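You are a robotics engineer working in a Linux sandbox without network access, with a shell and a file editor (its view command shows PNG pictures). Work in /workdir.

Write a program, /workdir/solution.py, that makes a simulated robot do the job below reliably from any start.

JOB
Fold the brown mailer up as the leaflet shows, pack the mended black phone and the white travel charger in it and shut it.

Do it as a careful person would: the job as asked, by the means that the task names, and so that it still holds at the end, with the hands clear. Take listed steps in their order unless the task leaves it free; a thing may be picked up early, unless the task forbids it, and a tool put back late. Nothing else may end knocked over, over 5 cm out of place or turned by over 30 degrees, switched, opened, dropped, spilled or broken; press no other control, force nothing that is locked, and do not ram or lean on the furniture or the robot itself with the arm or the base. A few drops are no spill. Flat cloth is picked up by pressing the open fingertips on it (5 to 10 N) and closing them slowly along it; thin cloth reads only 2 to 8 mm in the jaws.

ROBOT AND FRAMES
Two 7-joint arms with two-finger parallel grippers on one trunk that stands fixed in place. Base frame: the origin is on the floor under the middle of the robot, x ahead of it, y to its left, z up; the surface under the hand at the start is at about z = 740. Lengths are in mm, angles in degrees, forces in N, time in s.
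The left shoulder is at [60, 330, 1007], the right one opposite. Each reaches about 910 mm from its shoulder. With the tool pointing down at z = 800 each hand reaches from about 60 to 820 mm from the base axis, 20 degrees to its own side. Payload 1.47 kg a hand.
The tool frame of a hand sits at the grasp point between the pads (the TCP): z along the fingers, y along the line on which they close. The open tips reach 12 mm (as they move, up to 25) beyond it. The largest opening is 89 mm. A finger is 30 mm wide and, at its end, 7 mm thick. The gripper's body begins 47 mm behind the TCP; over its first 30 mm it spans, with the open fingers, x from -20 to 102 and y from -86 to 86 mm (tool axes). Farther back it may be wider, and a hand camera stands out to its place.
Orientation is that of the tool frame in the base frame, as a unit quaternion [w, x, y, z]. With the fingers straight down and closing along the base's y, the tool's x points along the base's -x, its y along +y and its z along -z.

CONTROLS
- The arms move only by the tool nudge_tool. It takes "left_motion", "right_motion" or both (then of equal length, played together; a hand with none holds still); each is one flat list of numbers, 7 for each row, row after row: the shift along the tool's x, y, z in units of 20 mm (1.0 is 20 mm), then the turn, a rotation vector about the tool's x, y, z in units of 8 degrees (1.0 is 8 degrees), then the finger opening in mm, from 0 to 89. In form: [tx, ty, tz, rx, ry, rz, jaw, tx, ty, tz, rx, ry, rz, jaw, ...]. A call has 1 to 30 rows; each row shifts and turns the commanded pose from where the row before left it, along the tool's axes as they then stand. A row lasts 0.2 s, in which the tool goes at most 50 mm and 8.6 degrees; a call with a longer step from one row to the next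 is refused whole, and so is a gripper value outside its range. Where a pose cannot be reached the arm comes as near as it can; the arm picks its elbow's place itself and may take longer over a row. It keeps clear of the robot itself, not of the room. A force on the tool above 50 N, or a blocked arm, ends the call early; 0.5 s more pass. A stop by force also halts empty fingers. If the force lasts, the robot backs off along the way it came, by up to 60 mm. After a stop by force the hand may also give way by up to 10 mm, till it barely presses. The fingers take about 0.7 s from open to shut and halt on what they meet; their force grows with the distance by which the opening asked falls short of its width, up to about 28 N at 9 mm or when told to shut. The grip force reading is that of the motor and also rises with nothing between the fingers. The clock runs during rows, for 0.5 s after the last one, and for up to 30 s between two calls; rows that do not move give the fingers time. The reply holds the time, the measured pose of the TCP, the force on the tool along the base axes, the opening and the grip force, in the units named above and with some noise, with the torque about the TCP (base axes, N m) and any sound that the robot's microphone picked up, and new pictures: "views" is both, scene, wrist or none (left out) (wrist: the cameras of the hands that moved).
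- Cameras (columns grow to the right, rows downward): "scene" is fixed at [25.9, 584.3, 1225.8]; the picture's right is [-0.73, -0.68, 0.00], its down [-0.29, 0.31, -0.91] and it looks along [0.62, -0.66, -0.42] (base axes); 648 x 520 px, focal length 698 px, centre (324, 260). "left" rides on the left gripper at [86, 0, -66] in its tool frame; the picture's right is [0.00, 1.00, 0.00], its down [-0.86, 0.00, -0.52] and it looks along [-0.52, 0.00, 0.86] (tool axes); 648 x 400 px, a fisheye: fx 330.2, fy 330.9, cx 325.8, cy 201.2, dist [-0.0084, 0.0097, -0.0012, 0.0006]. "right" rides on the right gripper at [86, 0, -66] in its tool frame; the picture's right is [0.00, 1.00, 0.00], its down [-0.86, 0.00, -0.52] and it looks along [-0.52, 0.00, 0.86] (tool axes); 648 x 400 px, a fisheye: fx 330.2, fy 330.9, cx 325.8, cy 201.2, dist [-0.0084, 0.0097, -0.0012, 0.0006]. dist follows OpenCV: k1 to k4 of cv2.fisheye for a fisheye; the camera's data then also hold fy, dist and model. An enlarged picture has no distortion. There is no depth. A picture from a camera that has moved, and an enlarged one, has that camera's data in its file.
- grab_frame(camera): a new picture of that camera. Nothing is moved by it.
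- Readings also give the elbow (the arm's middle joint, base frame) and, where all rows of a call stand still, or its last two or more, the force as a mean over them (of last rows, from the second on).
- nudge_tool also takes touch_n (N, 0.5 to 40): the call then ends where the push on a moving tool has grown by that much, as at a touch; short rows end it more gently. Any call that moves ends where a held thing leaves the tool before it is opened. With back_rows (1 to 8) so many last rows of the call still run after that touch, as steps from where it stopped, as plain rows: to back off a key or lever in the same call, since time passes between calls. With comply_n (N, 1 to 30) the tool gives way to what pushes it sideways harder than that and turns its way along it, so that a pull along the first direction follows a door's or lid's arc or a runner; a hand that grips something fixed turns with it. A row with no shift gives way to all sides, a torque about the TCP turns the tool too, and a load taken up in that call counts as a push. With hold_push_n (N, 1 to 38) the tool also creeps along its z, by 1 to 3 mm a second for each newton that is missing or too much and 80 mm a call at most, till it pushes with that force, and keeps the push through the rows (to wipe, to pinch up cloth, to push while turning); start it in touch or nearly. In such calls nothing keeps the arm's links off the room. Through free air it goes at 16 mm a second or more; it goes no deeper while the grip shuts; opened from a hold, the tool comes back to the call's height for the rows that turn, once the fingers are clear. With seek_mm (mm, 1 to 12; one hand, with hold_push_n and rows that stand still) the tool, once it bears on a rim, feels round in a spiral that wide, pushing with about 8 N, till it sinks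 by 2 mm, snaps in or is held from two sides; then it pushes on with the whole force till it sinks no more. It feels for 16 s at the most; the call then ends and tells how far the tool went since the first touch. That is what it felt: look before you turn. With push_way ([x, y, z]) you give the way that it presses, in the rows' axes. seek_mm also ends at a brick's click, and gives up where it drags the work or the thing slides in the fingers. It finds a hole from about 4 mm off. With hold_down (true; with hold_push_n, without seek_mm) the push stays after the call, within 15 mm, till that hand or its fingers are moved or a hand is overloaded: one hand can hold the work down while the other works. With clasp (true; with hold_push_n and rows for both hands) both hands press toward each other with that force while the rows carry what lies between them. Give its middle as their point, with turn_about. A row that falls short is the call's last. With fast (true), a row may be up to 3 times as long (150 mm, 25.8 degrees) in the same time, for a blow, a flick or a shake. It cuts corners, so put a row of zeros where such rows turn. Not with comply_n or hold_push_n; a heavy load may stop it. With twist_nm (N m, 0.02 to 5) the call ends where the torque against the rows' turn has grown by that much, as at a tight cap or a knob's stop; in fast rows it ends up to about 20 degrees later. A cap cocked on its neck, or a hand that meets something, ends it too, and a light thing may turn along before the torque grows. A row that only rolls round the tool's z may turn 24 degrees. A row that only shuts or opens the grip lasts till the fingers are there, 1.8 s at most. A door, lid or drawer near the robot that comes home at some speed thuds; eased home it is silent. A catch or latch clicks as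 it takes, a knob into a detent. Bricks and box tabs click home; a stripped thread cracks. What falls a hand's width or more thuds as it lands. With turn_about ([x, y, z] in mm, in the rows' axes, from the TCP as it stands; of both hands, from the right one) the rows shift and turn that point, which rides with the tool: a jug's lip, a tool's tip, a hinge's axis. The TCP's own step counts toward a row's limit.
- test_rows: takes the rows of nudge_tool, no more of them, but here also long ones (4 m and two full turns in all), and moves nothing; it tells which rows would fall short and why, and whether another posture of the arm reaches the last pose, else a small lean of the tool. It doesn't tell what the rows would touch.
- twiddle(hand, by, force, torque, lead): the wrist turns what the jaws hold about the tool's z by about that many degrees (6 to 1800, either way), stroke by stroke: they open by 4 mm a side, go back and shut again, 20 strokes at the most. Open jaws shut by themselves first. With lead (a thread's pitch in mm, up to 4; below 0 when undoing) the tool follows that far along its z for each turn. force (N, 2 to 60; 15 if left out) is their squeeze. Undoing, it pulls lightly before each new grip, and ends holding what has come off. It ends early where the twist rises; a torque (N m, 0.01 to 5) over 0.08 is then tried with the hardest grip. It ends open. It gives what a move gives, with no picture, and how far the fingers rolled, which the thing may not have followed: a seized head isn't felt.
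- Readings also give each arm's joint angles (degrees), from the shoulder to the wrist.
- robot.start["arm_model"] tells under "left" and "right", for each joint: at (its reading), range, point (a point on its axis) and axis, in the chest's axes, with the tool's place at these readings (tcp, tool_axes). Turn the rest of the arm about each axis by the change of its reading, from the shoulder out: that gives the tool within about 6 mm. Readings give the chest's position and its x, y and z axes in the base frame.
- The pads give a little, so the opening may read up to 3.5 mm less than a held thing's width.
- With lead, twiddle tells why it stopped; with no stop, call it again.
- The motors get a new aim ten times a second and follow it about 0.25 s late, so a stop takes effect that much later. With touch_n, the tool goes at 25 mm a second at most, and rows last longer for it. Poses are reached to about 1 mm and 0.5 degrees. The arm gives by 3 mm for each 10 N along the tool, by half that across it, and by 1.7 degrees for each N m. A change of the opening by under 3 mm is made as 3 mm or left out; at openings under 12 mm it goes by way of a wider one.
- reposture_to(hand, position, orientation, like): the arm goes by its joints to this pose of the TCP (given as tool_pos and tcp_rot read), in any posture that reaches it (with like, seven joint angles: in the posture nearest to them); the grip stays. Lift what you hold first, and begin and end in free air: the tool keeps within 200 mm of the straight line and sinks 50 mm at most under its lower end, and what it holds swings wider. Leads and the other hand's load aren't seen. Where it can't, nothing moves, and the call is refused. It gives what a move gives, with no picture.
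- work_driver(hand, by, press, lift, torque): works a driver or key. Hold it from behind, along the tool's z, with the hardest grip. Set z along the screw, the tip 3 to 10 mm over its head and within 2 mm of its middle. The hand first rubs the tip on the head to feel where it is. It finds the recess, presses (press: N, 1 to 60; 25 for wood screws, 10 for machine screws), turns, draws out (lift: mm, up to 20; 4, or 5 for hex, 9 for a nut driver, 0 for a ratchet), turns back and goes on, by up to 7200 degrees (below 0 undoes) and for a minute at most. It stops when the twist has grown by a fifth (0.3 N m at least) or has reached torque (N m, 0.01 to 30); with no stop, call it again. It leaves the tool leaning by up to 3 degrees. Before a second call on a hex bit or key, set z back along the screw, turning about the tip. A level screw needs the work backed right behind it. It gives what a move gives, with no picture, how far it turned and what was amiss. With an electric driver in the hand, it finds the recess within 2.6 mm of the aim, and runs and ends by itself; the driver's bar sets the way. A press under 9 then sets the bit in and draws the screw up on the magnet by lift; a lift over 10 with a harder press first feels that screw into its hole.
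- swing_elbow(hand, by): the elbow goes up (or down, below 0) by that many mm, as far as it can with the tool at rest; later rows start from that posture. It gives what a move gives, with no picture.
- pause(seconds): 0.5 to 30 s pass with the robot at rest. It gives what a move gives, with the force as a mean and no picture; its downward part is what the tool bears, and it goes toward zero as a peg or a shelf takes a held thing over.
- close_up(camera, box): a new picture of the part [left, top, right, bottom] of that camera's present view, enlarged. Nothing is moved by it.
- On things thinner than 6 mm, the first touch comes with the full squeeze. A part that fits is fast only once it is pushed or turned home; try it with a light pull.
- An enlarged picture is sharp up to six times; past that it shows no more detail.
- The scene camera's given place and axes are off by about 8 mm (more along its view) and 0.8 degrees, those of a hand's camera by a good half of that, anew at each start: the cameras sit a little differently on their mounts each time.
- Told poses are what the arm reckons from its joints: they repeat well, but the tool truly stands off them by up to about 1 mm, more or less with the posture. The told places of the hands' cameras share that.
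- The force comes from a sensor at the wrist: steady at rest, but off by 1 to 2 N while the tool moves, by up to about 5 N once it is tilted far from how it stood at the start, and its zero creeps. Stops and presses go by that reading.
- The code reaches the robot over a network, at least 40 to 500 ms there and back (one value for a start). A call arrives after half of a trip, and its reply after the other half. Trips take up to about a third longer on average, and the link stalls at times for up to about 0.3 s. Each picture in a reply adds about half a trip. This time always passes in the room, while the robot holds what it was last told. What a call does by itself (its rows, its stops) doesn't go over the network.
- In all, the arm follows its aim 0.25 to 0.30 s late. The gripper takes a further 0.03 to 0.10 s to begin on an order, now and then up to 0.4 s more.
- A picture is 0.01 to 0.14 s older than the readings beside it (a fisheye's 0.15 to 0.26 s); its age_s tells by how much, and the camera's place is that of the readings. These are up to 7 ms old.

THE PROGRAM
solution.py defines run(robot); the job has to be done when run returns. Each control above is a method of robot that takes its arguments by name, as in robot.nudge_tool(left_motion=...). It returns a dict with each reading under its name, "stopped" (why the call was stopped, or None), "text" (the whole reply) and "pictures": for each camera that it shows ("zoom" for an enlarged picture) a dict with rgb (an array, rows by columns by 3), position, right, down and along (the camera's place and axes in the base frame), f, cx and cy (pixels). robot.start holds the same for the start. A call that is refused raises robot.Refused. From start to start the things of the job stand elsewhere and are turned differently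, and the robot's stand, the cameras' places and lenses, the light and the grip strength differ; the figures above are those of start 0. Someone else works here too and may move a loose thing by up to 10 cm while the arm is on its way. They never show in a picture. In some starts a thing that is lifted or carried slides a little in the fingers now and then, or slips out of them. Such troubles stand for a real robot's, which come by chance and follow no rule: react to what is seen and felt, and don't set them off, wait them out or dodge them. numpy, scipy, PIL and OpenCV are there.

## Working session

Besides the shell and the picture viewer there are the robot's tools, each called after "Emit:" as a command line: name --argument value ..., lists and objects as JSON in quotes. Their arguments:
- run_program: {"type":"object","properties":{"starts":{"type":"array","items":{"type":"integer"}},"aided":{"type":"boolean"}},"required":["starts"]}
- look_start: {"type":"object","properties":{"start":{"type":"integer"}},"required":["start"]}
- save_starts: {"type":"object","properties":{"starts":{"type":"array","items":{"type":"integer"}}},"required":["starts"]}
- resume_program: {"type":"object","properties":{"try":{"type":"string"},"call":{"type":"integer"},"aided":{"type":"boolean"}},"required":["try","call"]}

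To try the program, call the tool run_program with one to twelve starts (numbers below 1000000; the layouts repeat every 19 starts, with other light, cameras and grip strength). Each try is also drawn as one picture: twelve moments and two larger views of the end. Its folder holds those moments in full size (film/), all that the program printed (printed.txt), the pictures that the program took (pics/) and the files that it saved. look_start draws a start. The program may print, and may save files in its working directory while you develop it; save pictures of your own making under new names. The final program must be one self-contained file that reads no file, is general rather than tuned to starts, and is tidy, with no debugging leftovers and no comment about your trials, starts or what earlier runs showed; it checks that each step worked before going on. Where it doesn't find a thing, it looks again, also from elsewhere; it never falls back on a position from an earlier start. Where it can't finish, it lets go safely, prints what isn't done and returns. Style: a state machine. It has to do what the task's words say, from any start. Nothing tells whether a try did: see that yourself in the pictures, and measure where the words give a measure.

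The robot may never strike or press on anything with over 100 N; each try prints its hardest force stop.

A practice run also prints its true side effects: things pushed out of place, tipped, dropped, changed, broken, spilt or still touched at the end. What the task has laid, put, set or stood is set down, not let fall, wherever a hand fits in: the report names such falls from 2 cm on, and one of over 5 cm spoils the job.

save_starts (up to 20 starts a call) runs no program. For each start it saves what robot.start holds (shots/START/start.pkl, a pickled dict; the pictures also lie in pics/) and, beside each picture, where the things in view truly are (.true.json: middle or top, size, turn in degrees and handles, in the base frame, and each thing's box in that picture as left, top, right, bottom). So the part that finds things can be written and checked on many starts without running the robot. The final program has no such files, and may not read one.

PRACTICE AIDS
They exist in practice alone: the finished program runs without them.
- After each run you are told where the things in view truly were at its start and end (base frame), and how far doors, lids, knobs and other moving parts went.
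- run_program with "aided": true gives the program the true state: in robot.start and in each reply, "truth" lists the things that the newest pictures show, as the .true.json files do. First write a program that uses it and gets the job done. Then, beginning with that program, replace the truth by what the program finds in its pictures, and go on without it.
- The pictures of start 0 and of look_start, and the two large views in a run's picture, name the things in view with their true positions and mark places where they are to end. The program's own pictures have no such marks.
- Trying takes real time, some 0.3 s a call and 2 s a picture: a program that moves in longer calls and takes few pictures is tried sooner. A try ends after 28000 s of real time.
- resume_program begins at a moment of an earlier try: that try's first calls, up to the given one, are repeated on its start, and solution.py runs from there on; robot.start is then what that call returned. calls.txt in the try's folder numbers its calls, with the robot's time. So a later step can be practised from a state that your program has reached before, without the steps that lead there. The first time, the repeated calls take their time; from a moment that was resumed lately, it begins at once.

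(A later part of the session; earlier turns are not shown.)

View /tmp/m.png

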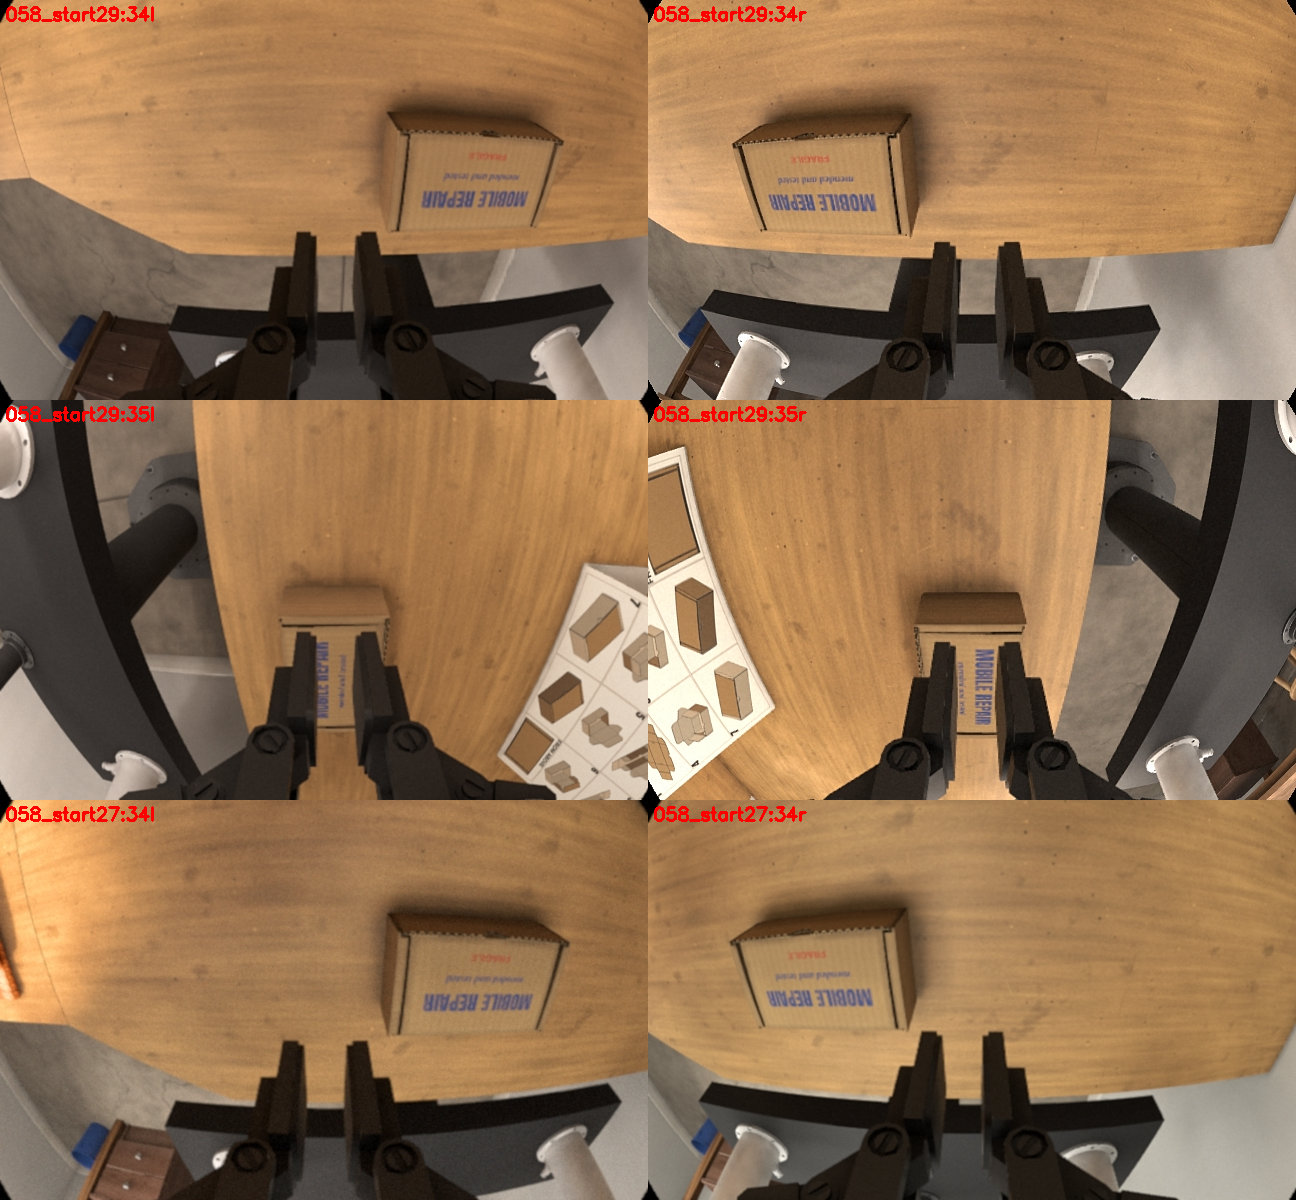

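```bash
cd /workdir/dev; ls; wc -l core.py sight.py track.py steps.py; cat mk.sh; cat core.py
```

```text
aid.py
clr.py
core.py
dbg.py
geo.py
kin.py
load.py
mk.sh
mkres.py
mock.py
old
sight.py
steps.py
sub.py
track.py
xlib.py
  311 core.py
  232 sight.py
  138 track.py
  664 steps.py
 1345 total
#!/bin/bash
# mk.sh final | mk.sh dev [extra.py]
cd /workdir/dev
if [ "$1" = final ]; then cat core.py sight.py track.py steps.py > /workdir/solution.py; else cat core.py sight.py track.py steps.py dbg.py aid.py $2 > /workdir/solution.py; fi
python3 -m py_compile /workdir/solution.py
import re
from collections import Counter

import cv2
import numpy as np
from scipy import ndimage
from scipy.optimize import least_squares
from scipy.spatial import cKDTree
from scipy.spatial.transform import Rotation

X, Y, Z = np.eye(3)
TABLE = 740.0
HANDS = ("left", "right")
SIGN = {"left": 1, "right": -1}
OTHER = {"left": "right", "right": "left"}
SHOULDER = {"left": (60, 330, 1007), "right": (60, -330, 1007)}


class Trouble(Exception):
    """A step did not work."""


def vec(*a):
    return np.array(a, float)


def unit(v):
    v = np.asarray(v, float)
    return v / np.linalg.norm(v)


def sind(a):
    return np.sin(np.radians(a))


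def cosd(a):
    return np.cos(np.radians(a))


def wrap(a):
    return (a + 180.0) % 360.0 - 180.0


def rot(axis, deg):
    return Rotation.from_rotvec(unit(axis) * np.radians(deg)).as_matrix()


def rotvec(R):
    return Rotation.from_matrix(R).as_rotvec()


def turn(v):
    return Rotation.from_rotvec(v).as_matrix()


def tool_axes(along, cam):
    """Tool orientation with the fingers along `along` and the camera towards `cam`."""
    z = unit(along)
    x = unit(cam - z * (cam @ z))
    return np.column_stack([x, np.cross(z, x), z])


def lean(deg, toward):
    """Direction of the fingers of a downward hand whose wrist leans towards `toward`."""
    return -(sind(deg) * unit(toward) + cosd(deg) * Z)


def tip_reach(jaw):
    """How far the fingertips stand beyond the TCP at this opening."""
    return np.sqrt(55.0 ** 2 - (jaw / 2 - 9.0) ** 2) - 29.9


def spare_reach(h, p, along=-Z):
    """How much farther an arm could stretch with its TCP at p and its fingers along this way."""
    wrist = p - 247 * along - SHOULDER[h]
    axial = wrist @ along
    return 642 - np.hypot(np.sqrt((wrist ** 2).sum(-1) - axial ** 2) - 76, axial)


def within_reach(h, pose):
    """The pose, drawn towards the shoulder as far as need be."""
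    return pose.shifted(min(0, spare_reach(h, pose.p, pose.R[:, 2])) * unit((pose.p - SHOULDER[h]) * (1, 1, 0)))


class Pose:
    """A hand's TCP, orientation and opening."""

    def __init__(self, p, R, jaw):
        self.p, self.R, self.jaw = np.array(p, float), R, float(jaw)

    @property
    def tip(self):
        return self.p + self.R[:, 2] * tip_reach(self.jaw)

    def shifted(self, d):
        return Pose(self.p + d, self.R, self.jaw)

    def opened(self, jaw):
        return Pose(self.p, self.R, jaw)


class Frame:
    """The mailer's floor: u across, v from the front wall to the lid, z up from the table."""

    def __init__(self, o, yaw, mirror=1):
        self.o, self.yaw, self.mirror = np.array(o, float), yaw, mirror
        self.M = rot(Z, yaw) @ np.diag([mirror, 1.0, 1.0])

    def mirrored(self, mirror):
        return Frame(self.o, self.yaw, mirror)

    def world(self, p):
        return self.o + np.asarray(p, float) @ self.M.T

    def local(self, p):
        return (np.asarray(p, float) - self.o) @ self.M

    def way(self, d):
        return self.M @ np.asarray(d, float)

    def pose(self, at, along, cam, jaw=0, side=None, by=0.0):
        """Pose with the fingertips' middle at `at`, or the point `by` mm towards `side` of it."""
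        R = tool_axes(self.way(along), self.way(cam))
        p = self.world(at) - R[:, 2] * tip_reach(jaw)
        if side is not None:
            s = self.way(side)
            p = p - by * unit(s - R[:, 2] * (s @ R[:, 2]))
        return Pose(p, R, jaw)


class Arm:
    """An arm's kinematics, used to find the posture with the elbow on top, clear of walls."""

    def __init__(self, start, h):
        model, chest = start["arm_model"][h], np.array(start["chest position"])
        self.at, self.axis = np.array(model["at"]), [unit(a) for a in model["axis"]]
        self.point, self.tcp = np.array(model["point"]) + chest, np.array(model["tcp"]) + chest
        self.R = Rotation.from_matrix(np.array(model["tool_axes"]).T).as_matrix()

    def forward(self, q):
        R, t, points, axes = np.eye(3), np.zeros(3), [], []
        for angle, point, axis in zip(q - self.at, self.point, self.axis):
            points.append(R @ point + t)
            axes.append(R @ axis)
            R = R @ rot(axis, angle)
            t = points[-1] - R @ point
        return R @ self.tcp + t, R @ self.R, np.array(points), np.array(axes)

    def posture(self, pose):
        reach = pose.p - 250 * pose.R[:, 2] - self.point[0]
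        q = vec(self.axis[0][2] * np.degrees(np.arctan2(reach[1], reach[0])), 20, 0, 110, 0, 50, 0)
        free = [0, 1, 3, 4, 5, 6]
        for i in range(60):
            p, R, points, axes = self.forward(q)
            if i == 0:
                q[6] = np.degrees(np.arctan2(pose.R[:, 0] @ np.cross(axes[6], R[:, 0]), pose.R[:, 0] @ R[:, 0]))
                continue
            error = np.r_[(pose.p - p) / 300, rotvec(pose.R @ R.T)]
            J = np.vstack([np.cross(axes, p - points).T / 300, axes.T])[:, free]
            dq = J.T @ np.linalg.solve(J @ J.T + 1e-3 * np.eye(6), error)
            q[free] += np.degrees(dq) * min(1, 0.3 / max(np.abs(dq).max(), 1e-9))
        return np.clip(wrap(q), -174, 174)


class Hands:
    """Turns paths of poses into rows and keeps track of both hands."""

    def __init__(self, robot):
        self.robot = robot
        self.reply = robot.start
        self.laden = None
        self.arms = {h: Arm(robot.start, h) for h in HANDS}
        self.aim = {h: self.read(h) for h in HANDS}
        for a in self.aim.values():
            a.jaw = min(89.0, round(a.jaw))

    def call(self, control, **arguments):
        try:
            self.reply = getattr(self.robot, control)(**arguments)
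        except self.robot.Refused as refusal:
            raise Trouble(str(refusal)) from None

    def read(self, h):
        w, x, y, z = self.reply[h + "_tcp_rot"]
        return Pose(self.reply[h + "_tool_pos"], Rotation.from_quat([x, y, z, w]).as_matrix(),
                    self.reply[h + "_width"])

    def force(self, h):
        return np.array(self.reply.get(h + "_mean force") or self.reply[h + "_force"], float)

    def width(self, h):
        return self.reply[h + "_width"]

    def sync(self, h):
        self.aim[h] = self.read(h).opened(self.aim[h].jaw)

    def rows(self, h, path):
        at, out = self.aim[h], []
        for to in path:
            out += [*(at.R.T @ (to.p - at.p) / 20), *(np.degrees(rotvec(at.R.T @ to.R)) / 8), to.jaw]
            at = to
        return [round(float(v), 5) for v in out]

    def play(self, paths, **options):
        """Runs the paths, one pose a row; returns True if a touch ended them."""
        n = max(len(p) for p in paths.values())
        paths = {h: list(p) + [p[-1]] * (n - len(p)) for h, p in paths.items()}
        for i in range(0, n, 30):
            part = {h: p[i:i + 30] for h, p in paths.items()}
            extra = {k: v for k, v in options.items() if k != "views" or i + 30 >= n}
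            self.call("nudge_tool", **{h + "_motion": self.rows(h, p) for h, p in part.items()}, **extra)
            stopped, text = self.reply["stopped"], self.reply["text"]
            short = "out of reach" in text
            for h, p in part.items():
                self.aim[h] = p[-1]
                if stopped or short or "hold_push_n" in options:
                    self.sync(h)
            if stopped and "left the tool" in stopped and not self.laden:
                done = i + int(re.search(r"row (\d+)", text).group(1)) - 1
                return self.go_both({h: p[min(done, n - 1):] for h, p in paths.items()}, **options)
            if short or (stopped and "as much as was asked" not in stopped):
                raise Trouble(stopped or "a pose is out of reach")
            if stopped:
                return True
        return False

    def path(self, h, goals, step=40.0, spin=8.0, start=None):
        """Rows through the goals: the fingertips go straight, and the wrist turns the way its joint allows."""
        at, out = start or self.aim[h], []
        for to in goals:
            (t0, a0), (t1, a1) = self.split(h, at.R), self.split(h, to.R)
            if np.linalg.norm(rotvec(at.R.T @ to.R)) < 0.6:
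                a1 = a0 + wrap(a1 - a0)
            angle = np.hypot(np.degrees(np.linalg.norm(t1 - t0)), a1 - a0)
            n = int(max(1, np.ceil(np.linalg.norm(to.p - at.p) / step), np.ceil(1.1 * angle / spin)))
            p0, p1 = at.p + at.R[:, 2] * 20, to.p + to.R[:, 2] * 20
            for k in np.arange(1, n + 1) / n:
                R = turn(t0 + (t1 - t0) * k) @ rot(Z, a0 + (a1 - a0) * k) @ np.diag([1.0, -1.0, -1.0])
                out.append(Pose(p0 + (p1 - p0) * k - R[:, 2] * 20, R, to.jaw))
            at = to
        return out

    @staticmethod
    def split(h, R):
        """An orientation as a lean and a heading of the camera; the heading never passes the own shoulder."""
        axis = np.cross(-Z, R[:, 2])
        size = np.linalg.norm(axis)
        tilt = axis / max(size, 1e-9) * np.arctan2(size, -R[2, 2])
        x = turn(-tilt) @ R[:, 0]
        return tilt, wrap(np.degrees(np.arctan2(x[1], x[0])) + 40 * SIGN[h]) - 40 * SIGN[h]

    def go(self, h, *goals, step=40.0, spin=8.0, **options):
        return self.play({h: self.path(h, goals, step, spin)}, **options)

    def go_both(self, goals, step=40.0, spin=8.0, **options):
        """Both hands go through their goals, leg by leg in step."""
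        paths = {h: [] for h in goals}
        for leg in zip(*goals.values()):
            parts = {h: self.path(h, [to], step, spin, paths[h][-1] if paths[h] else None) for h, to in zip(goals, leg)}
            n = max(len(p) for p in parts.values())
            for h, p in parts.items():
                paths[h] += p + [p[-1]] * (n - len(p))
        return self.play(paths, **options)

    def reposture(self, h, to):
        """Goes by the joints to a pose in free air, and ends with the elbow on top."""
        x, y, z, w = Rotation.from_matrix(to.R).as_quat()
        self.call("reposture_to", hand=h, position=to.p.round(2).tolist(), orientation=[w, x, y, z],
                  like=self.arms[h].posture(to).round(1).tolist())
        self.sync(h)
        if self.reply["stopped"]:
            raise Trouble(self.reply["stopped"])

    def travel(self, goals, height, middle):
        """Takes hands over `height` to their goals; each turns its wrist on its own side of y = middle."""
        def raised(h, pose):
            return within_reach(h, pose.shifted(Z * max(0, height - pose.tip[2])))

        def aside(h, pose):
            return pose.shifted(Y * SIGN[h] * max(0, 150 - SIGN[h] * (pose.p[1] - middle)))

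        turning = [h for h, to in goals.items() if np.linalg.norm(rotvec(self.aim[h].R.T @ to.R)) > 0.4]
        if turning:
            self.go_both({h: [raised(h, self.aim[h]), aside(h, raised(h, self.aim[h]))] for h in goals}, step=46)
            for h in turning:
                self.reposture(h, aside(h, raised(h, goals[h])))
        self.go_both({h: [raised(h, self.aim[h]), raised(h, to), to] for h, to in goals.items()}, step=46)

    def shift(self, h, d, **options):
        return self.go(h, self.aim[h].shifted(np.asarray(d, float)), **options)

    def grip(self, h, jaw):
        self.play({h: [self.aim[h].opened(jaw)]})
        return self.width(h)

    def touch(self, h, d, step=2.0, newtons=3.0):
        """Moves by d at most; True if the hand met something on the way."""
        return self.shift(h, d, step=step, touch_n=newtons)

    def push(self, h, way, newtons, path, **options):
        way = [round(float(c), 4) for c in self.aim[h].R.T @ unit(way)]
        self.play({h: path}, hold_push_n=newtons, push_way=way, **options)

    def lift(self, ways):
        """Takes hands straight off what they touch."""
        self.go_both({h: [within_reach(h, self.aim[h].shifted(d))] for h, d in ways.items()})
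        for h in ways:
            self.sync(h)

    def wait(self, seconds):
        self.call("pause", seconds=seconds)
```

```bash
cd /workdir/dev; cat steps.py | sed -n 1,420p
```

```text
FOUND, SURE = 0.042, 0.06  # how well the edges agree if the mailer is found, and if no wider search is needed
LID = -12.0  # the lid's angle while its flaps are creased
FLOORS = {"phone": 3, "charger": 19}  # the height on which each thing lies in the mailer
# Creasing a side wall's ridge: where the shut fingers are across the mailer, and their height.
RIDGE = ((160, 60), (115, 80), (93, 84), (82, 83), (73, 79), (67, 72), (64, 66))
# Rolling its lining in: the same for the inner finger, then the lean and the opening.
ROLLING = ((175, 80, 45, 55), (110, 88, 45, 55), (65, 88, 45, 55), (52, 84, 42, 54), (46, 68, 25, 49), (48, 46, 12, 43),
           (58, 28, 0, 33), (60, 12, 0, 31))
# Creasing a flap of the lid: the front finger ahead of the lid and beyond the hinge, and the opening.
CREASE = ((-22, 66, 46), (-22, 42, 46), (20, 36, 48), (34, 18, 52), (38, -4, 52), (35, -18, 42), (26, -29, 30),
          (15, -34, 18), (38, 10, 52), (38, 70, 52))
# Shutting: the lid's angle, how far the hand lags behind it, how deep the rear finger is down the lid, the opening.
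SHUTTING = np.array([(-40, 0, 19, 36), (5, 0, 19, 36), (20, 0, 19, 36), (30, 8, 24, 36), (40, 15, 28, 36), (48, 20, 30, 36),
                     (55, 25, 32, 36), (68, 36, 34, 36), (73, 57, 33, 36), (79, 79, 32, 42), (88, 96, 32, 42)])
# The same for setting the fingers astride the lid, and how far the rear one stays off it.
ASTRIDE = np.array([(0, 0, 6, 50, 12), (50, 45, 35, 60, 3), (70, 56, 33, 46, 3), (88, 96, 32, 46, 3)])


def on_arc(angle, r, off=0.0, u=0.0):
    """The point r from a flap's hinge with the flap at this angle, `off` beneath its middle plane."""
    return vec(u, r * cosd(angle) + off * sind(angle), 1.5 + r * sind(angle) - off * cosd(angle))


def pad(F, at, tilt, jaw=40):
    """An open hand outside a flap, leaning outwards, with the edge of its outer pad at `at`."""
    return F.pose(at, lean(tilt, Y), X, jaw, side=Y, by=jaw / 2)


def on_lid(angle, u, s, d=0.0):
    """The point s along the lid and d under it, with the lid this far shut."""
    return vec(u, 51.5, 62.5) + rot(X, angle) @ vec(0, -d, s)


def between(a, b, steps):
    """Frames on the way from a to b."""
    return [Frame(a.o + (b.o - a.o) * k, a.yaw + (b.yaw - a.yaw) * k) for k in np.arange(1, steps + 1) / steps]


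class Job:
    """What is known of the scene, and one method for each state of the work."""

    def __init__(self, robot):
        self.robot, self.H = robot, Hands(robot)
        self.sight = Sight()
        self.plan = Plan((150, -750), (950, 750), 3)
        self.box = Frame((500, 0, TABLE), 0)
        self.angle, self.hoped, self.feared = dict.fromkeys(PANELS, 0.0), {}, {}
        self.things, self.packed = dict.fromkeys(THINGS), set()
        self.holder = self.holds = self.edge = self.bare = None

    def next_state(self):
        """The first piece of work that the mailer, as last seen, still needs."""
        if self.edge is None:
            return "survey"
        a = self.angle

        def short_of(least, *flaps):
            return min(a[flap] for flap in flaps) < least

        def astray(goal):
            return np.linalg.norm(self.box.o - goal.o) > 25 or abs(wrap(self.box.yaw - goal.yaw)) > 8

        flat, open_front, open_lid = a["back"] < 30, a["front"] < 45, a["lid"] < 15
        needs = {
            "clear_area": short_of(82, "left wall", "right wall") and any(map(self.in_the_way, THINGS)),
            "drag_blank": flat and astray(self.swing_frame(0)) and astray(self.drag_frame()) and not self.forks_fit(),
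            "turn_blank": flat and astray(self.swing_frame(0)),
            "raise_tuck": flat and short_of(14, "tuck"),
            "back_wall": open_front and short_of(66, "back"),
            "front_wall": short_of(70, "front"),
            "place_box": open_lid and astray(self.box_frame()),
            "right_ears": a["right wall"] < 45 and short_of(72, "right back ear", "right front ear"),
            "left_ears": a["left wall"] < 45 and short_of(72, "left back ear", "left front ear"),
            "left_wall": short_of(82, "left wall") or short_of(60, "left lining"),
            "right_wall": short_of(82, "right wall") or short_of(60, "right lining"),
            "pack_phone": "phone" not in self.packed,
            "pack_charger": "charger" not in self.packed,
            "right_wing": open_lid and a["left wing"] < 45 and short_of(78, "right wing"),
            "tuck_flap": open_lid and a["left wing"] < 45 and short_of(78, "tuck"),
            "left_wing": open_lid and short_of(78, "left wing"),
            "shut_lid": short_of(85, "lid") or short_of(70, "tuck"),
        }
        return next((state for state, needed in needs.items() if needed), "done")

    # Looking and getting about

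    def move(self, **goals):
        standing = max(self.angle["back"], self.hoped.get("back", 0)) > 30
        self.H.travel(goals, TABLE + (245 if standing else 130), self.box.o[1])

    def perch(self, h, cam=X, out=150):
        """The pose from which a hand looks at the mailer."""
        at = vec(min(self.box.o[0] + 60 * cam[0], 600), self.box.o[1] + out * SIGN[h], TABLE + 250)
        return Pose(at, tool_axes(-Z, cam), 14)

    def picture(self, h):
        return View(self.robot.grab_frame(camera=h)["pictures"][h], h, self.H.read(h), self.H.read(OTHER[h]))

    def look(self, *hands):
        """Finds the mailer and its flaps' angles, whether or not the last step did what was hoped."""
        views = [self.picture(h) for h in hands]
        match = Match(self.sight, views)
        beliefs = [{**self.angle, **self.hoped}] + [{**self.angle, **self.feared}] * bool(self.hoped)
        doubtful = list(self.hoped)
        box, angle, agreement = match.fit(self.box, beliefs, doubtful, False)
        if agreement < SURE and len(views) > 1:
            flat = beliefs[0]["back"] < 30
            start = self.sight.search_flat(views) if flat else self.box
            box, angle, agreement = max((box, angle, agreement), match.fit(start, beliefs, doubtful, not flat), key=lambda fit: fit[2])
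        if agreement < FOUND:
            raise Trouble("the mailer cannot be made out")
        # A hand that holds the mailer tells its place better than the cameras do.
        if not self.holder or np.linalg.norm(box.o - self.box.o) > 5 or abs(box.yaw - self.box.yaw) > 2.5:
            self.box = box
        self.angle, self.hoped, self.feared = angle, {}, {}
        if len(views) > 1:
            self.watch_things(views)

    def watch_things(self, views):
        """Notes which things have come into the mailer, and where the others lie."""
        for name, floor in FLOORS.items():
            if name not in self.packed and min(self.angle["left wall"], self.angle["right wall"]) > 45:
                plan = Plan(self.box.o[:2] - 120, self.box.o[:2] + 120, 2)
                inside = (np.abs(self.box.local(plan.at(0))[..., :2]) < (60, 35)).all(-1)
                if self.sight.thing(views, name, plan, inside, floor):
                    self.packed.add(name)
            if name not in self.packed and self.things[name]:
                last = self.things[name][0].o[:2]
                self.things[name] = self.sight.thing(views, name, Plan(last - 180, last + 180, 3), least=0.65) or self.things[name]

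    def stand_back(self):
        """Lets go of the mailer and looks at it with both hands, from a second side if need be."""
        self.let_go()
        self.move(left=self.perch("left"), right=self.perch("right"))
        try:
            self.look(*HANDS)
        except Trouble:
            self.move(left=self.perch("left", Y, 180), right=self.perch("right", -Y, 180))
            self.look(*HANDS)

    def check_with(self, h):
        self.move(**{h: self.perch(h)})
        self.look(h)

    def pinch_pose(self, B, h, v, z, jaw):
        return B.mirrored(SIGN[h]).pose((0, v - 51.5, z), lean(12, X), X).opened(jaw)

    def pinch(self, h, out=150):
        """Has a hand hold the mailer down by its front wall, while the other waits this far out."""
        H, other = self.H, OTHER[h]
        self.let_go()
        self.move(**{other: self.perch(other, out=out), h: self.perch(h, SIGN[h] * Y)})
        self.look(*HANDS)
        z, under_tuck = 36 if self.packed else 28, self.angle["tuck"] > 50
        way = [self.pinch_pose(self.box, h, *at, 44) for at in ((-70 if under_tuck else -8, 80), (-8, 80), (-8, z), (0, z))]
        self.move(**{h: way[0]})
        self.holder, self.holds = h, "wall"
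        H.go(h, *way[1:], step=20)
        if not 0.8 < H.grip(h, 0) < 6:
            raise Trouble("the fingers missed the front wall")
        H.touch(h, -6 * Z, step=1, newtons=4)

    def hold_wall(self, h):
        if (self.holder, self.holds) != (h, "wall"):
            self.pinch(h)
            self.look(OTHER[h])

    def hold_lid(self):
        """Has the left hand hold the lid from the side, leaning a little back."""
        if self.holds == "lid":
            return
        if self.holder:
            self.stand_back()
        L = rot(X, LID)
        clamp = self.box.pose(on_lid(LID, 63, 58), L @ lean(75, X), -L @ Z).opened(70)
        self.move(left=clamp.shifted(-90 * clamp.R[:, 2]))
        self.holder, self.holds = "left", "lid"
        self.H.go("left", clamp, step=20)
        if not 0.8 < self.H.grip("left", 0) < 6:
            raise Trouble("the fingers missed the lid")
        self.angle["lid"] = LID
        self.look("right")

    def let_go(self):
        H, h, holds = self.H, self.holder, self.holds
        self.holder = self.holds = None
        if h:
            H.grip(h, 44)
            at, ahead = H.aim[h], self.box.way(-Y)
            if holds == "lid":
                H.go(h, at.shifted(-90 * at.R[:, 2]))
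            else:
                H.go(h, *[at.shifted(v * ahead + z * Z) for v, z in ((6, 0), (6, 56), (60, 60))], step=25)

    def come_clear(self):
        """Sets down what a hand carries, and takes the hands off whatever they touch."""
        H, carrier = self.H, self.H.laden
        H.laden = None
        for h in HANDS:
            H.sync(h)
        if carrier and H.width(carrier) > 10:
            H.touch(carrier, (TABLE - H.aim[carrier].tip[2]) * Z, step=4)
            H.grip(carrier, H.width(carrier) + 8)
        for h in HANDS:
            if h != self.holder and H.aim[h].tip[2] < TABLE + 200:
                H.lift({h: -30 * H.aim[h].R[:, 2] + 5 * Z})
        self.let_go()

    def recover(self):
        self.come_clear()
        if self.edge is not None:
            self.stand_back()

    def land(self, h, pose, newtons, **options):
        """Sets the fingertips down at the pose and presses."""
        H = self.H
        H.go(h, pose.shifted(7 * Z))
        if not H.touch(h, -16 * Z, step=2.5):
            raise Trouble("the fingers met nothing")
        H.push(h, -Z, newtons, [H.aim[h]] * (3 if newtons < 8 else 6), **options)

    def prise(self, h, F, length, u, newtons=9, angle=48):
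        """Pushes on the edge of a flat flap and takes it up by friction, so that it stays a little raised."""
        H = self.H
        for _ in range(3):
            H.go(h, pad(F, (u, length + 7, 7), 9))
            free = H.force(h)
            self.land(h, pad(F, (u, length + 7, 0), 9), 3)
            ahead = 7.0
            for _ in range(10):
                H.shift(h, F.way(-ahead * Y), step=2)
                _, back, up = (H.force(h) - free) @ F.M
                missing = newtons - back + 0.3 * max(up, 0)
                if missing < 1.5:
                    break
                ahead = min(3.0, missing / 2)
            origin = H.aim[h].shifted(-F.way(on_arc(0, length)))
            arc = [origin.shifted(F.way(on_arc(a, length - a / 30))) for a in np.arange(3, angle + 3, 3)]
            H.play({h: arc[:8]})
            held = (H.force(h) - free) @ F.way(unit(on_arc(22, 1e3))) > 0.35 * newtons
            if held:
                H.play({h: arc[8:]})
            H.lift({h: F.way((0, 40, 8))})
            if held:
                return
        raise Trouble("the flap's edge slips off the finger")

    # The flat blank

    def survey(self):
        """Finds the blank, the things and the table's front edge, and learns how the cameras sit."""
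        views = [self.picture(h) for h in HANDS]
        for cams in ((Y, -Y), (X, X)):
            self.H.travel({h: self.perch(h, cam) for h, cam in zip(HANDS, cams)}, TABLE + 245, self.box.o[1])
            views += [self.picture(h) for h in HANDS]
        self.box, count = self.sight.calibrate(views, self.sight.search_flat(views))
        if count < 400:
            self.box = Frame(np.clip(self.box.o, (420, -120, 0), (560, 120, TABLE)), 0)
            raise Trouble("the blank cannot be made out")
        self.bare = self.sight.bare(views, self.plan)
        fronts = self.plan.xy[self.bare.argmax(0), 0, 0][self.bare.any(0) & (np.abs(self.plan.xy[0, :, 1] + 100) < 350)]
        self.edge = max(fronts, key=lambda x: (np.abs(fronts - x) < 4).sum())
        self.things = {name: self.sight.thing(views, name, self.plan, ndimage.binary_fill_holes(self.bare)) for name in THINGS}

    def swing_frame(self, yaw, u=103):
        """Where the blank should lie at this yaw, for both wings to be on the table and in reach."""
        near = u * abs(cosd(yaw)) + (163 if sind(yaw) > 0 else 77) * sind(yaw)
        x = max(np.clip(480, self.edge + 112, self.edge + 175), self.edge + 9 + near)
        aside = 22 + max(0, x - 480) * (2 if cosd(yaw) < 0 else 0.4)
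        return Frame(vec(x, -aside * cosd(yaw), TABLE) - rot(Z, yaw) @ (42 * Y), yaw)

    def drag_frame(self):
        return self.swing_frame(self.box.yaw, 135)

    def swing_path(self):
        yaw = wrap(self.box.yaw)
        start = Frame(self.box.o, yaw)
        path = [self.swing_frame(a) for a in np.linspace(yaw, 0, int(abs(yaw) / 3) + 2)]
        return between(start, path[0], int(np.linalg.norm(path[0].o - start.o) / 10) + 1) + path[1:]

    def box_frame(self):
        """Where the mailer is finished: with the lid towards the robot."""
        return Frame((np.clip(470, self.edge + 76, self.edge + 210), 30, TABLE), 90)

    def work_area(self):
        """The cells that the mailer and the fingers will pass over."""
        def rect(u, v0, v1):
            return [(-u, v0), (u, v0), (u, v1), (-u, v1)]

        flat, last = self.swing_frame(0), self.box_frame()
        shapes = [(last, rect(290, -125, 125))]
        if self.angle["front"] < 30:
            shapes.append((flat, rect(60, -235, 380)))
        if self.angle["back"] < 30:
            frames = [self.box, *between(self.box, self.drag_frame(), 20), *self.swing_path()]
            shapes += [(F, r) for F in frames for r in (rect(218, -53, 53), rect(132, -113, 113), rect(150, 105, 220), rect(75, 200, 268))]
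        shapes += [(F, r) for F in between(flat, last, 20) for r in (rect(218, -53, 53), rect(132, -75, 75))]
        area = np.zeros(self.plan.shape, np.uint8)
        for F, corners in shapes:
            cv2.fillConvexPoly(area, self.plan.index(F.world(np.c_[corners, np.zeros(4)]))[:, ::-1].copy(), 1)
        return area > 0

    def hand_for(self, point):
        return "left" if point[1] > self.box.o[1] else "right"

    def grasp_pose(self, h, T, width, z, jaw):
        cam = X if T.way(X) @ rot(Z, 40 * SIGN[h])[:, 0] > 0 else -X
        return T.pose((0, 0, z), -Z, cam, width).opened(jaw)

    def glance(self, h, name, around, radius):
        return self.sight.thing([self.picture(h)], name, Plan(around[:2] - radius, around[:2] + radius, 1.5))

    def seek(self, name):
        """Looks for a thing from above where it was last seen, then from other places."""
        last = [self.things[name][0].o] if self.things[name] else []
        for spot in last + [vec(self.edge + 180, y, TABLE) for y in (-330, 330, -80, 80)]:
            h = self.hand_for(spot)
            at = vec(min(spot[0], 600), spot[1] - 50 * SIGN[h], TABLE + 250)
            self.move(**{h: Pose(at, tool_axes(-Z, -SIGN[h] * Y), 89), OTHER[h]: self.perch(OTHER[h], out=330)})
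            seen = self.glance(h, name, spot, 220)
            if seen:
                return seen
        raise Trouble(f"the {name} is nowhere to be seen")

    def hover(self, name):
        """Brings a hand right over a thing, and returns the hand."""
        seen = self.things[name]
        for _ in range(4):
            T, width = self.things[name] = seen or self.seek(name)
            h = self.hand_for(T.o)
            self.move(**{h: self.grasp_pose(h, T, width, 75, 89)})
            seen = self.glance(h, name, T.o, 130)
            if seen and np.linalg.norm(seen[0].o - T.o) < 15:
                self.things[name] = seen
                return h
        raise Trouble(f"the {name} cannot be made out")

    def take(self, h, name):
        H, (T, width) = self.H, self.things[name]
        H.go(h, self.grasp_pose(h, T, width, 36, width + 30))
        if H.go(h, self.grasp_pose(h, T, width, 7, width + 30), step=5, touch_n=5):
            raise Trouble(f"the fingers met the {name} from above")
        if abs(H.grip(h, 0) - width) > 5:
            H.grip(h, width + 30)
            raise Trouble(f"the fingers missed the {name}")
        H.laden = h

    def room(self, name):
        """How clear of the work area the thing would be with its middle at each cell."""
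        (T, width), length = self.things[name], THINGS[name][0] + 20
        clear = self.plan.distance(self.work_area())
        body = np.array([(u, v, 0) for u in np.linspace(-length, length, 5) / 2 for v in (-width / 2, width / 2)])
        return np.min([np.roll(clear, self.plan.index(T.o) - cell, (0, 1)) for cell in self.plan.index(T.world(body))], 0)

    def in_the_way(self, name):
        return not self.things[name] or self.room(name)[tuple(self.plan.index(self.things[name][0].o))] < 6

    def clear_area(self):
        """Moves a thing that is in the way to the nearest free place."""
        H, name = self.H, next(filter(self.in_the_way, THINGS))
        self.let_go()
        h = self.hover(name)
        T, width = self.things[name]
        if self.in_the_way(name):
            away = np.linalg.norm(self.plan.xy - T.o[:2], axis=-1)
            free = self.plan.distance(~ndimage.binary_fill_holes(self.bare))
            lacking = (20 - self.room(name), (115 - free) / 4, 30 - spare_reach(h, self.plan.at(TABLE + 25)), self.plan.xy[..., 0] - self.edge - 370)
            cost = away + 20 * np.maximum(lacking, 0).sum(0)
            shift = vec(*self.plan.xy[np.unravel_index(cost.argmin(), cost.shape)] - T.o[:2], 0)
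            self.take(h, name)
            H.go(h, H.aim[h].shifted(12 * Z), H.aim[h].shifted(12 * Z + shift), step=20)
            H.touch(h, -20 * Z)
            H.laden = None
            H.grip(h, width + 25)
            H.lift({h: 80 * Z})
            self.things[name] = Frame(T.o + shift, T.yaw), width
        self.stand_back()

    def fork(self, F, h, u, z, side):
        """An open hand astride a wing of the lid."""
        return F.pose((side * SIGN[h] * (u + 15), 162.3, z), -Z, -side * SIGN[h] * X, 72)

    def forks_fit(self):
        B = self.box
        side = 1 if sind(B.yaw) > 0 else -1
        poses = {h: self.fork(B, h, 120, 0, side) for h in HANDS}
        pads = [p.p + p.R @ (15, y, 0) for p in poses.values() for y in (-43, 43)]
        return min(spare_reach(h, p.p) for h, p in poses.items()) > 0 and min(p[0] for p in pads) > self.edge + 5

    def drag_blank(self):
        """Draws the blank nearer under a fingertip, which slides on it for part of the way."""
        H, B = self.H, self.box
        h = "left" if B.o[1] > 0 else "right"
        shift = self.drag_frame().o - B.o
        shift *= min(1.5, 100 / np.linalg.norm(shift))
        spot = Pose(B.world((0, 30, 3 + tip_reach(0))) - 0.2 * shift, tool_axes(-Z, X), 0)
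        self.move(**{h: spot.shifted(30 * Z), OTHER[h]: self.perch(OTHER[h], out=330)})
        self.land(h, spot, 6)
        H.push(h, -Z, 6, H.path(h, [H.aim[h].shifted(shift)], step=5))
        H.lift({h: 30 * Z})
        self.stand_back()

    def turn_blank(self):
        H, B = self.H, self.box
        side = 1 if sind(B.yaw) > 0 else -1
        H.travel({h: self.fork(B, h, 120, 9, side) for h in HANDS}, TABLE + 120, B.world((0, 160, 0))[1])
        z = {}
        for h in HANDS:
            H.touch(h, -16 * Z)
            z[h] = min(0, B.local(H.aim[h].tip)[2]) - 1.2
        H.go_both({h: [self.fork(B, h, u, z[h], side) for u in (120, 103)] for h in HANDS}, step=8)
        path = self.swing_path()
        H.play({h: [self.fork(F, h, 103, z[h], side) for F in path] for h in HANDS})
        H.go_both({h: [self.fork(path[-1], h, 108, height, side) for height in (10, 40)] for h in HANDS})
        self.box = path[-1]
        self.stand_back()

    # Back and front walls
```

```bash
cd /workdir/dev; cat steps.py | sed -n 420,670p
```

```text
    # Back and front walls

    def raise_tuck(self):
        H, B = self.H, self.box
        tuck = Frame(B.world((0, 212, 0)), B.yaw)
        H.travel({"left": pad(tuck, (0, 64, 40), 9), "right": B.pose((0, 150, 40), lean(35, -Y), X)}, TABLE + 100, B.world((0, 120, 0))[1])
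        self.land("right", B.pose((0, 150, 5), lean(35, -Y), X), 18, hold_down=True)
        self.hoped = {"tuck": 27}
        self.prise("left", tuck, 56, 0, 8, angle=60)
        H.lift({"right": 30 * Z})
        self.look("left")

    def back_wall(self):
        H, B = self.H, self.box
        H.travel({"left": B.pose((0, 310, 50), lean(9, Y), X), "right": B.pose((0, -28, 50), lean(35, -Y), X)},
                 TABLE + (50 if self.angle["back"] < 10 else 245), B.world((0, 120, 0))[1])
        H.go_both({"left": [B.pose((0, 290, 30), lean(38, Y), X)], "right": [B.pose((0, -28, 40), lean(55, -Y), X)]})
        self.land("right", B.pose((0, -28, 9), lean(55, -Y), X), 20, hold_down=True)
        F = Frame(B.world((0, 51.5, 0)), B.yaw)

        def at(a, r, tilt, off=5):
            return F.pose(on_arc(a, r, off), lean(tilt, Y), X)

        H.go("left", at(2, 235, 38, 2), at(2, 207, 38, 2), step=12)
        self.hoped = {"back": 90, "lid": LID, "left back ear": -28, "right back ear": -28}
        H.go("left", *[at(a, np.interp(a, (0, 50), (207, 190)), 38) for a in range(8, 105, 8)], step=25)
        H.go("left", at(100, 48, 35), step=20)
        arc = [at(a, 48, np.interp(a, (100, 140), (35, 15)), 3) for a in range(85, 166, 10)]
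        H.go("left", *arc[2:], step=10)
        H.wait(10)
        H.go("left", *arc[::-1], F.pose((0, 80, 70), lean(35, Y), X), step=15)
        H.lift({"right": 40 * Z + B.way(-40 * Y)})
        self.stand_back()

    def front_wall(self):
        H, B = self.H, self.box
        F = Frame(B.world((0, -51.5, 0)), B.yaw + 180, -1)
        hold = B.pose((-20, 19, 10), lean(28, -X), -X)
        self.move(right=pad(F, (-25, 110, 60), 9), left=hold.shifted(B.way((0, -35, 95))))
        H.go("left", hold.shifted(85 * Z))
        self.land("left", hold, 22, hold_down=True)
        self.angle["back"], self.hoped = 80, {"front": 86, "left front ear": -10, "right front ear": -10}
        if self.angle["front"] < 12:
            self.prise("right", F, 61, -26)

        def at(a, r, tilt):
            return pad(F, on_arc(a, r, 1.5, 35), tilt)

        H.go("right", at(6, 75, 30), at(6, 55, 30), step=12)
        arc = [at(a, np.interp(a, (6, 70), (55, 48)), np.interp(a, (80, 140), (30, 20))) for a in range(12, 163, 10)]
        H.go("right", *arc, step=10)
        H.wait(10)
        H.go("right", *arc[::-1][:9], arc[6].shifted(60 * Z), step=15)
        H.lift({"left": 240 * Z})
        self.stand_back()

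    def place_box(self):
        """Slides the mailer by its front wall to where it is finished."""
        H, goal = self.H, self.box_frame()
        self.pinch("left", out=260)
        B, z = Frame(self.box.o, goal.yaw - wrap(goal.yaw - self.box.yaw)), 36 if self.packed else 28
        H.play({"left": [self.pinch_pose(F, "left", 0, z, 0) for F in between(B, goal, int(abs(goal.yaw - B.yaw) / 5) + 10)]})
        self.box = goal
        H.touch("left", -6 * Z, step=1, newtons=4)
        self.check_with("right")

    # Ears and side walls

    def ears(self, h):
        self.hold_wall(OTHER[h])
        H, S = self.H, self.box.mirrored(SIGN[h])

        def at(u, v, z=17):
            return S.pose((u, v, z), lean(55, X), -Y)

        def behind(u, v):
            return S.pose((u, v, 42), lean(60, (1, 0.3, 0)), -Y)

        self.move(**{h: at(180, -100, 80)})
        self.angle["back"], self.hoped = 89, {h + " back ear": 88, h + " front ear": 88}
        for w, far in ((-1, 94), (1, 108)):
            sweep = [at(u, v * w) for u, v in ((118, far), (122, 55), (113, 32), (98, 15), (80, 12), (57, 20))]
            H.go(h, at(175, far * w, 40), sweep[0], step=30)
            H.go(h, *sweep[1:], step=10)
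            H.wait(3)
            H.go(h, sweep[4], at(100, 30 * w), at(175, 30 * w, 40), step=14)
        H.go(h, behind(175, 95), behind(70, 95), step=30)
        H.go(h, behind(70, 66), step=8)
        H.wait(3)
        H.go(h, behind(70, 90), behind(175, 95), at(185, 0, 60), step=30)
        self.check_with(h)

    def side_wall(self, h):
        """Stands a side wall up, creases its ridge so that this gives before the lining does, and rolls the lining in."""
        self.hold_wall(OTHER[h])
        H, S = self.H, self.box.mirrored(SIGN[h])
        top, F = (Frame(S.world((u, 0, 0)), S.yaw - 90 * SIGN[h], SIGN[h]) for u in (153, 88.3))

        def at(v, z, tilt=30):
            return pad(F, (0, v, z), tilt)

        def inner(u, z, tilt, jaw):
            return S.pose((u, 0, z), lean(tilt, X), -Y, jaw, side=-X, by=jaw / 2)

        flaps = [f"{h} {flap}" for flap in ("wall", "ridge", "lining")]
        wall, ridge, lining = (self.angle[flap] for flap in flaps)
        self.move(**{h: pad(top, (25, 70, 40), 9) if wall < 25 else inner(215, 110, 35, 0)})
        self.angle.update({"back": 90, "front": 90, h + " back ear": 89, h + " front ear": 89})
        self.hoped = dict.fromkeys(flaps, 90)
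        if wall + ridge + lining < 12:
            self.prise(h, top, 62, 25, newtons=7, angle=50)
        if wall < 25:
            H.go(h, at(150, 6), at(120, 6), step=12)
            H.go(h, *[at(*on_arc(a, np.interp(a, (5, 60), (120, 108)), 1.5)[1:]) for a in range(10, 111, 10)], step=20)
            H.go(h, at(0, 110), at(60, 128), at(140, 128), inner(215, 125, 35, 0), step=20)
        if ridge + lining < 65:
            H.go(h, *[inner(u, z, 35, 0) for u, z in ((215, 55), *RIDGE, *RIDGE[::-1])], step=12)
        H.go(h, inner(*ROLLING[0]))
        H.go(h, *[inner(*row) for row in ROLLING], step=10)
        H.go(h, *[inner(u, 11, 0, 88 - u) for u in (64, 68, 72, 76, 80, 84, 84, 84)])
        H.grip(h, 24)
        H.lift({h: 66 * Z})
        H.go(h, S.pose((84, 0, 75), -Z, -Y, 0), S.pose((84, 0, 70), -Z, -Y, 0))
        H.touch(h, -16 * Z, step=2, newtons=12)
        H.lift({h: 40 * Z + S.way(30 * X - 20 * Y)})
        self.check_with(h)

    def right_ears(self):
        self.ears("right")

    def left_ears(self):
        self.ears("left")

    def right_wall(self):
        self.side_wall("right")

    def left_wall(self):
        self.side_wall("left")

    # Packing

    def pack(self, name):
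        H, floor = self.H, FLOORS[name]
        if self.holder:
            self.stand_back()
        h = self.hover(name)
        self.take(h, name)
        width, S = self.things[name][1], self.box.mirrored(SIGN[h])

        def over(u, v, z, tilt=0):
            return S.pose((u, v, z), lean(tilt, -Y), X, width).opened(0)

        beside = over(260, -15, 20)
        H.go(h, H.aim[h].shifted(13 * Z), beside, over(200, -15, 20), over(190, -15, 88), step=25)
        self.look(OTHER[h])
        S = self.box.mirrored(SIGN[h])
        H.go_both({OTHER[h]: [self.perch(OTHER[h], out=250)], h: [over(190, -15, 88)]})
        H.go(h, over(0, -15, 88), over(0, -3, 75, 6), over(0, -3, floor + 35, 6), step=20)
        H.touch(h, -34 * Z, newtons=3)
        H.laden = None
        H.grip(h, H.width(h) + 7)
        jaw = H.aim[h].jaw
        H.go(h, over(0, -3, 75, 6).opened(jaw), over(0, -25, 110).opened(jaw), over(150, -40, 130).opened(jaw), step=15)
        self.stand_back()

    def pack_phone(self):
        self.pack("phone")

    def pack_charger(self):
        self.pack("charger")

    # The lid

    def crease(self, h, flap, F, hinge, outward, along, cam):
        """Folds a flap of the standing lid forwards with one finger, and squeezes it against the lid."""
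        H, lid = self.H, self.angle["lid"]
        L = rot(X, lid)
        poses = [F.pose(on_lid(lid, *hinge) + L @ (outward * out - Y * (ahead - jaw / 2)), L @ along, L @ cam, jaw)
                 for ahead, out, jaw in CREASE]
        self.move(**{h: poses[0]})
        self.hoped = {flap: 89}
        H.go(h, *poses[1:8], step=10)
        H.wait(3)
        H.go(h, poses[6], poses[5], *poses[8:], step=14)
        self.check_with(h)

    def right_wing(self):
        self.hold_lid()
        self.crease("right", "right wing", self.box.mirrored(-1), (77, 46), X, lean(75, X), -Z)

    def tuck_flap(self):
        self.hold_lid()
        self.crease("right", "tuck", self.box, (10, 99.5), Z, -Z, -X)

    def left_wing(self):
        self.hold_wall("right")
        self.crease("left", "left wing", self.box, (77, 46), X, lean(75, X), -Z)

    def shut_lid(self):
        """Takes the lid's top between open fingers: one draws it down, the other steers the tuck flap in."""
        if self.holder:
            self.stand_back()
        H, B, lid = self.H, self.box, self.angle["lid"]

        def astride(angle, lag, r, jaw, off=0):
            tilt = rot(X, angle - lag)
            return B.pose(on_lid(angle, 0, 99.5 - r, -1.5 - off), tilt @ -Z, -X, jaw, side=tilt @ Y, by=jaw / 2)

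        near, first = (astride(lid, *[np.interp(lid, rows[:, 0], c) for c in rows.T[1:]]) for rows in (ASTRIDE, SHUTTING))
        if lid > 25:
            # A lid that is already half shut gives too little, and the mailer would slide away backwards.
            backstop = B.pose((0, 57, 25), lean(55, Y), X)
            self.move(left=backstop.shifted(B.way(35 * Y)))
            H.go("left", backstop, step=8)
        else:
            self.move(left=self.perch("left", out=250))
        self.move(right=near.shifted(-46 * near.R[:, 2]))
        self.hoped, self.feared = {"lid": 91, "tuck": 89}, {"lid": 51, "tuck": 180}
        H.go("right", near, step=12)
        H.go("right", first, step=6, spin=4)
        H.go("right", first, *[astride(*row) for row in SHUTTING if row[0] > lid + 3], step=6, spin=4)
        H.touch("right", -12 * Z, newtons=10)
        H.lift({"left": B.way(35 * Y), "right": 60 * Z})
        self.stand_back()


def run(robot):
    job, tries, state = Job(robot), Counter(), "survey"
    while state != "done" and tries[state] < 5:
        tries[state] += 1
        try:
            getattr(job, state)()
            tries["recover"] = 0
            state = job.next_state()
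        except Trouble as trouble:
            print(f"{state}: {trouble}")
            state = "recover"
    if state == "done":
        print("The mailer is folded, packed and shut.")
        return
    try:
        job.come_clear()
    except Trouble as trouble:
        print(f"letting go: {trouble}")
    print(f"Not done: {job.next_state().replace('_', ' ')}, and the steps after it.")
```

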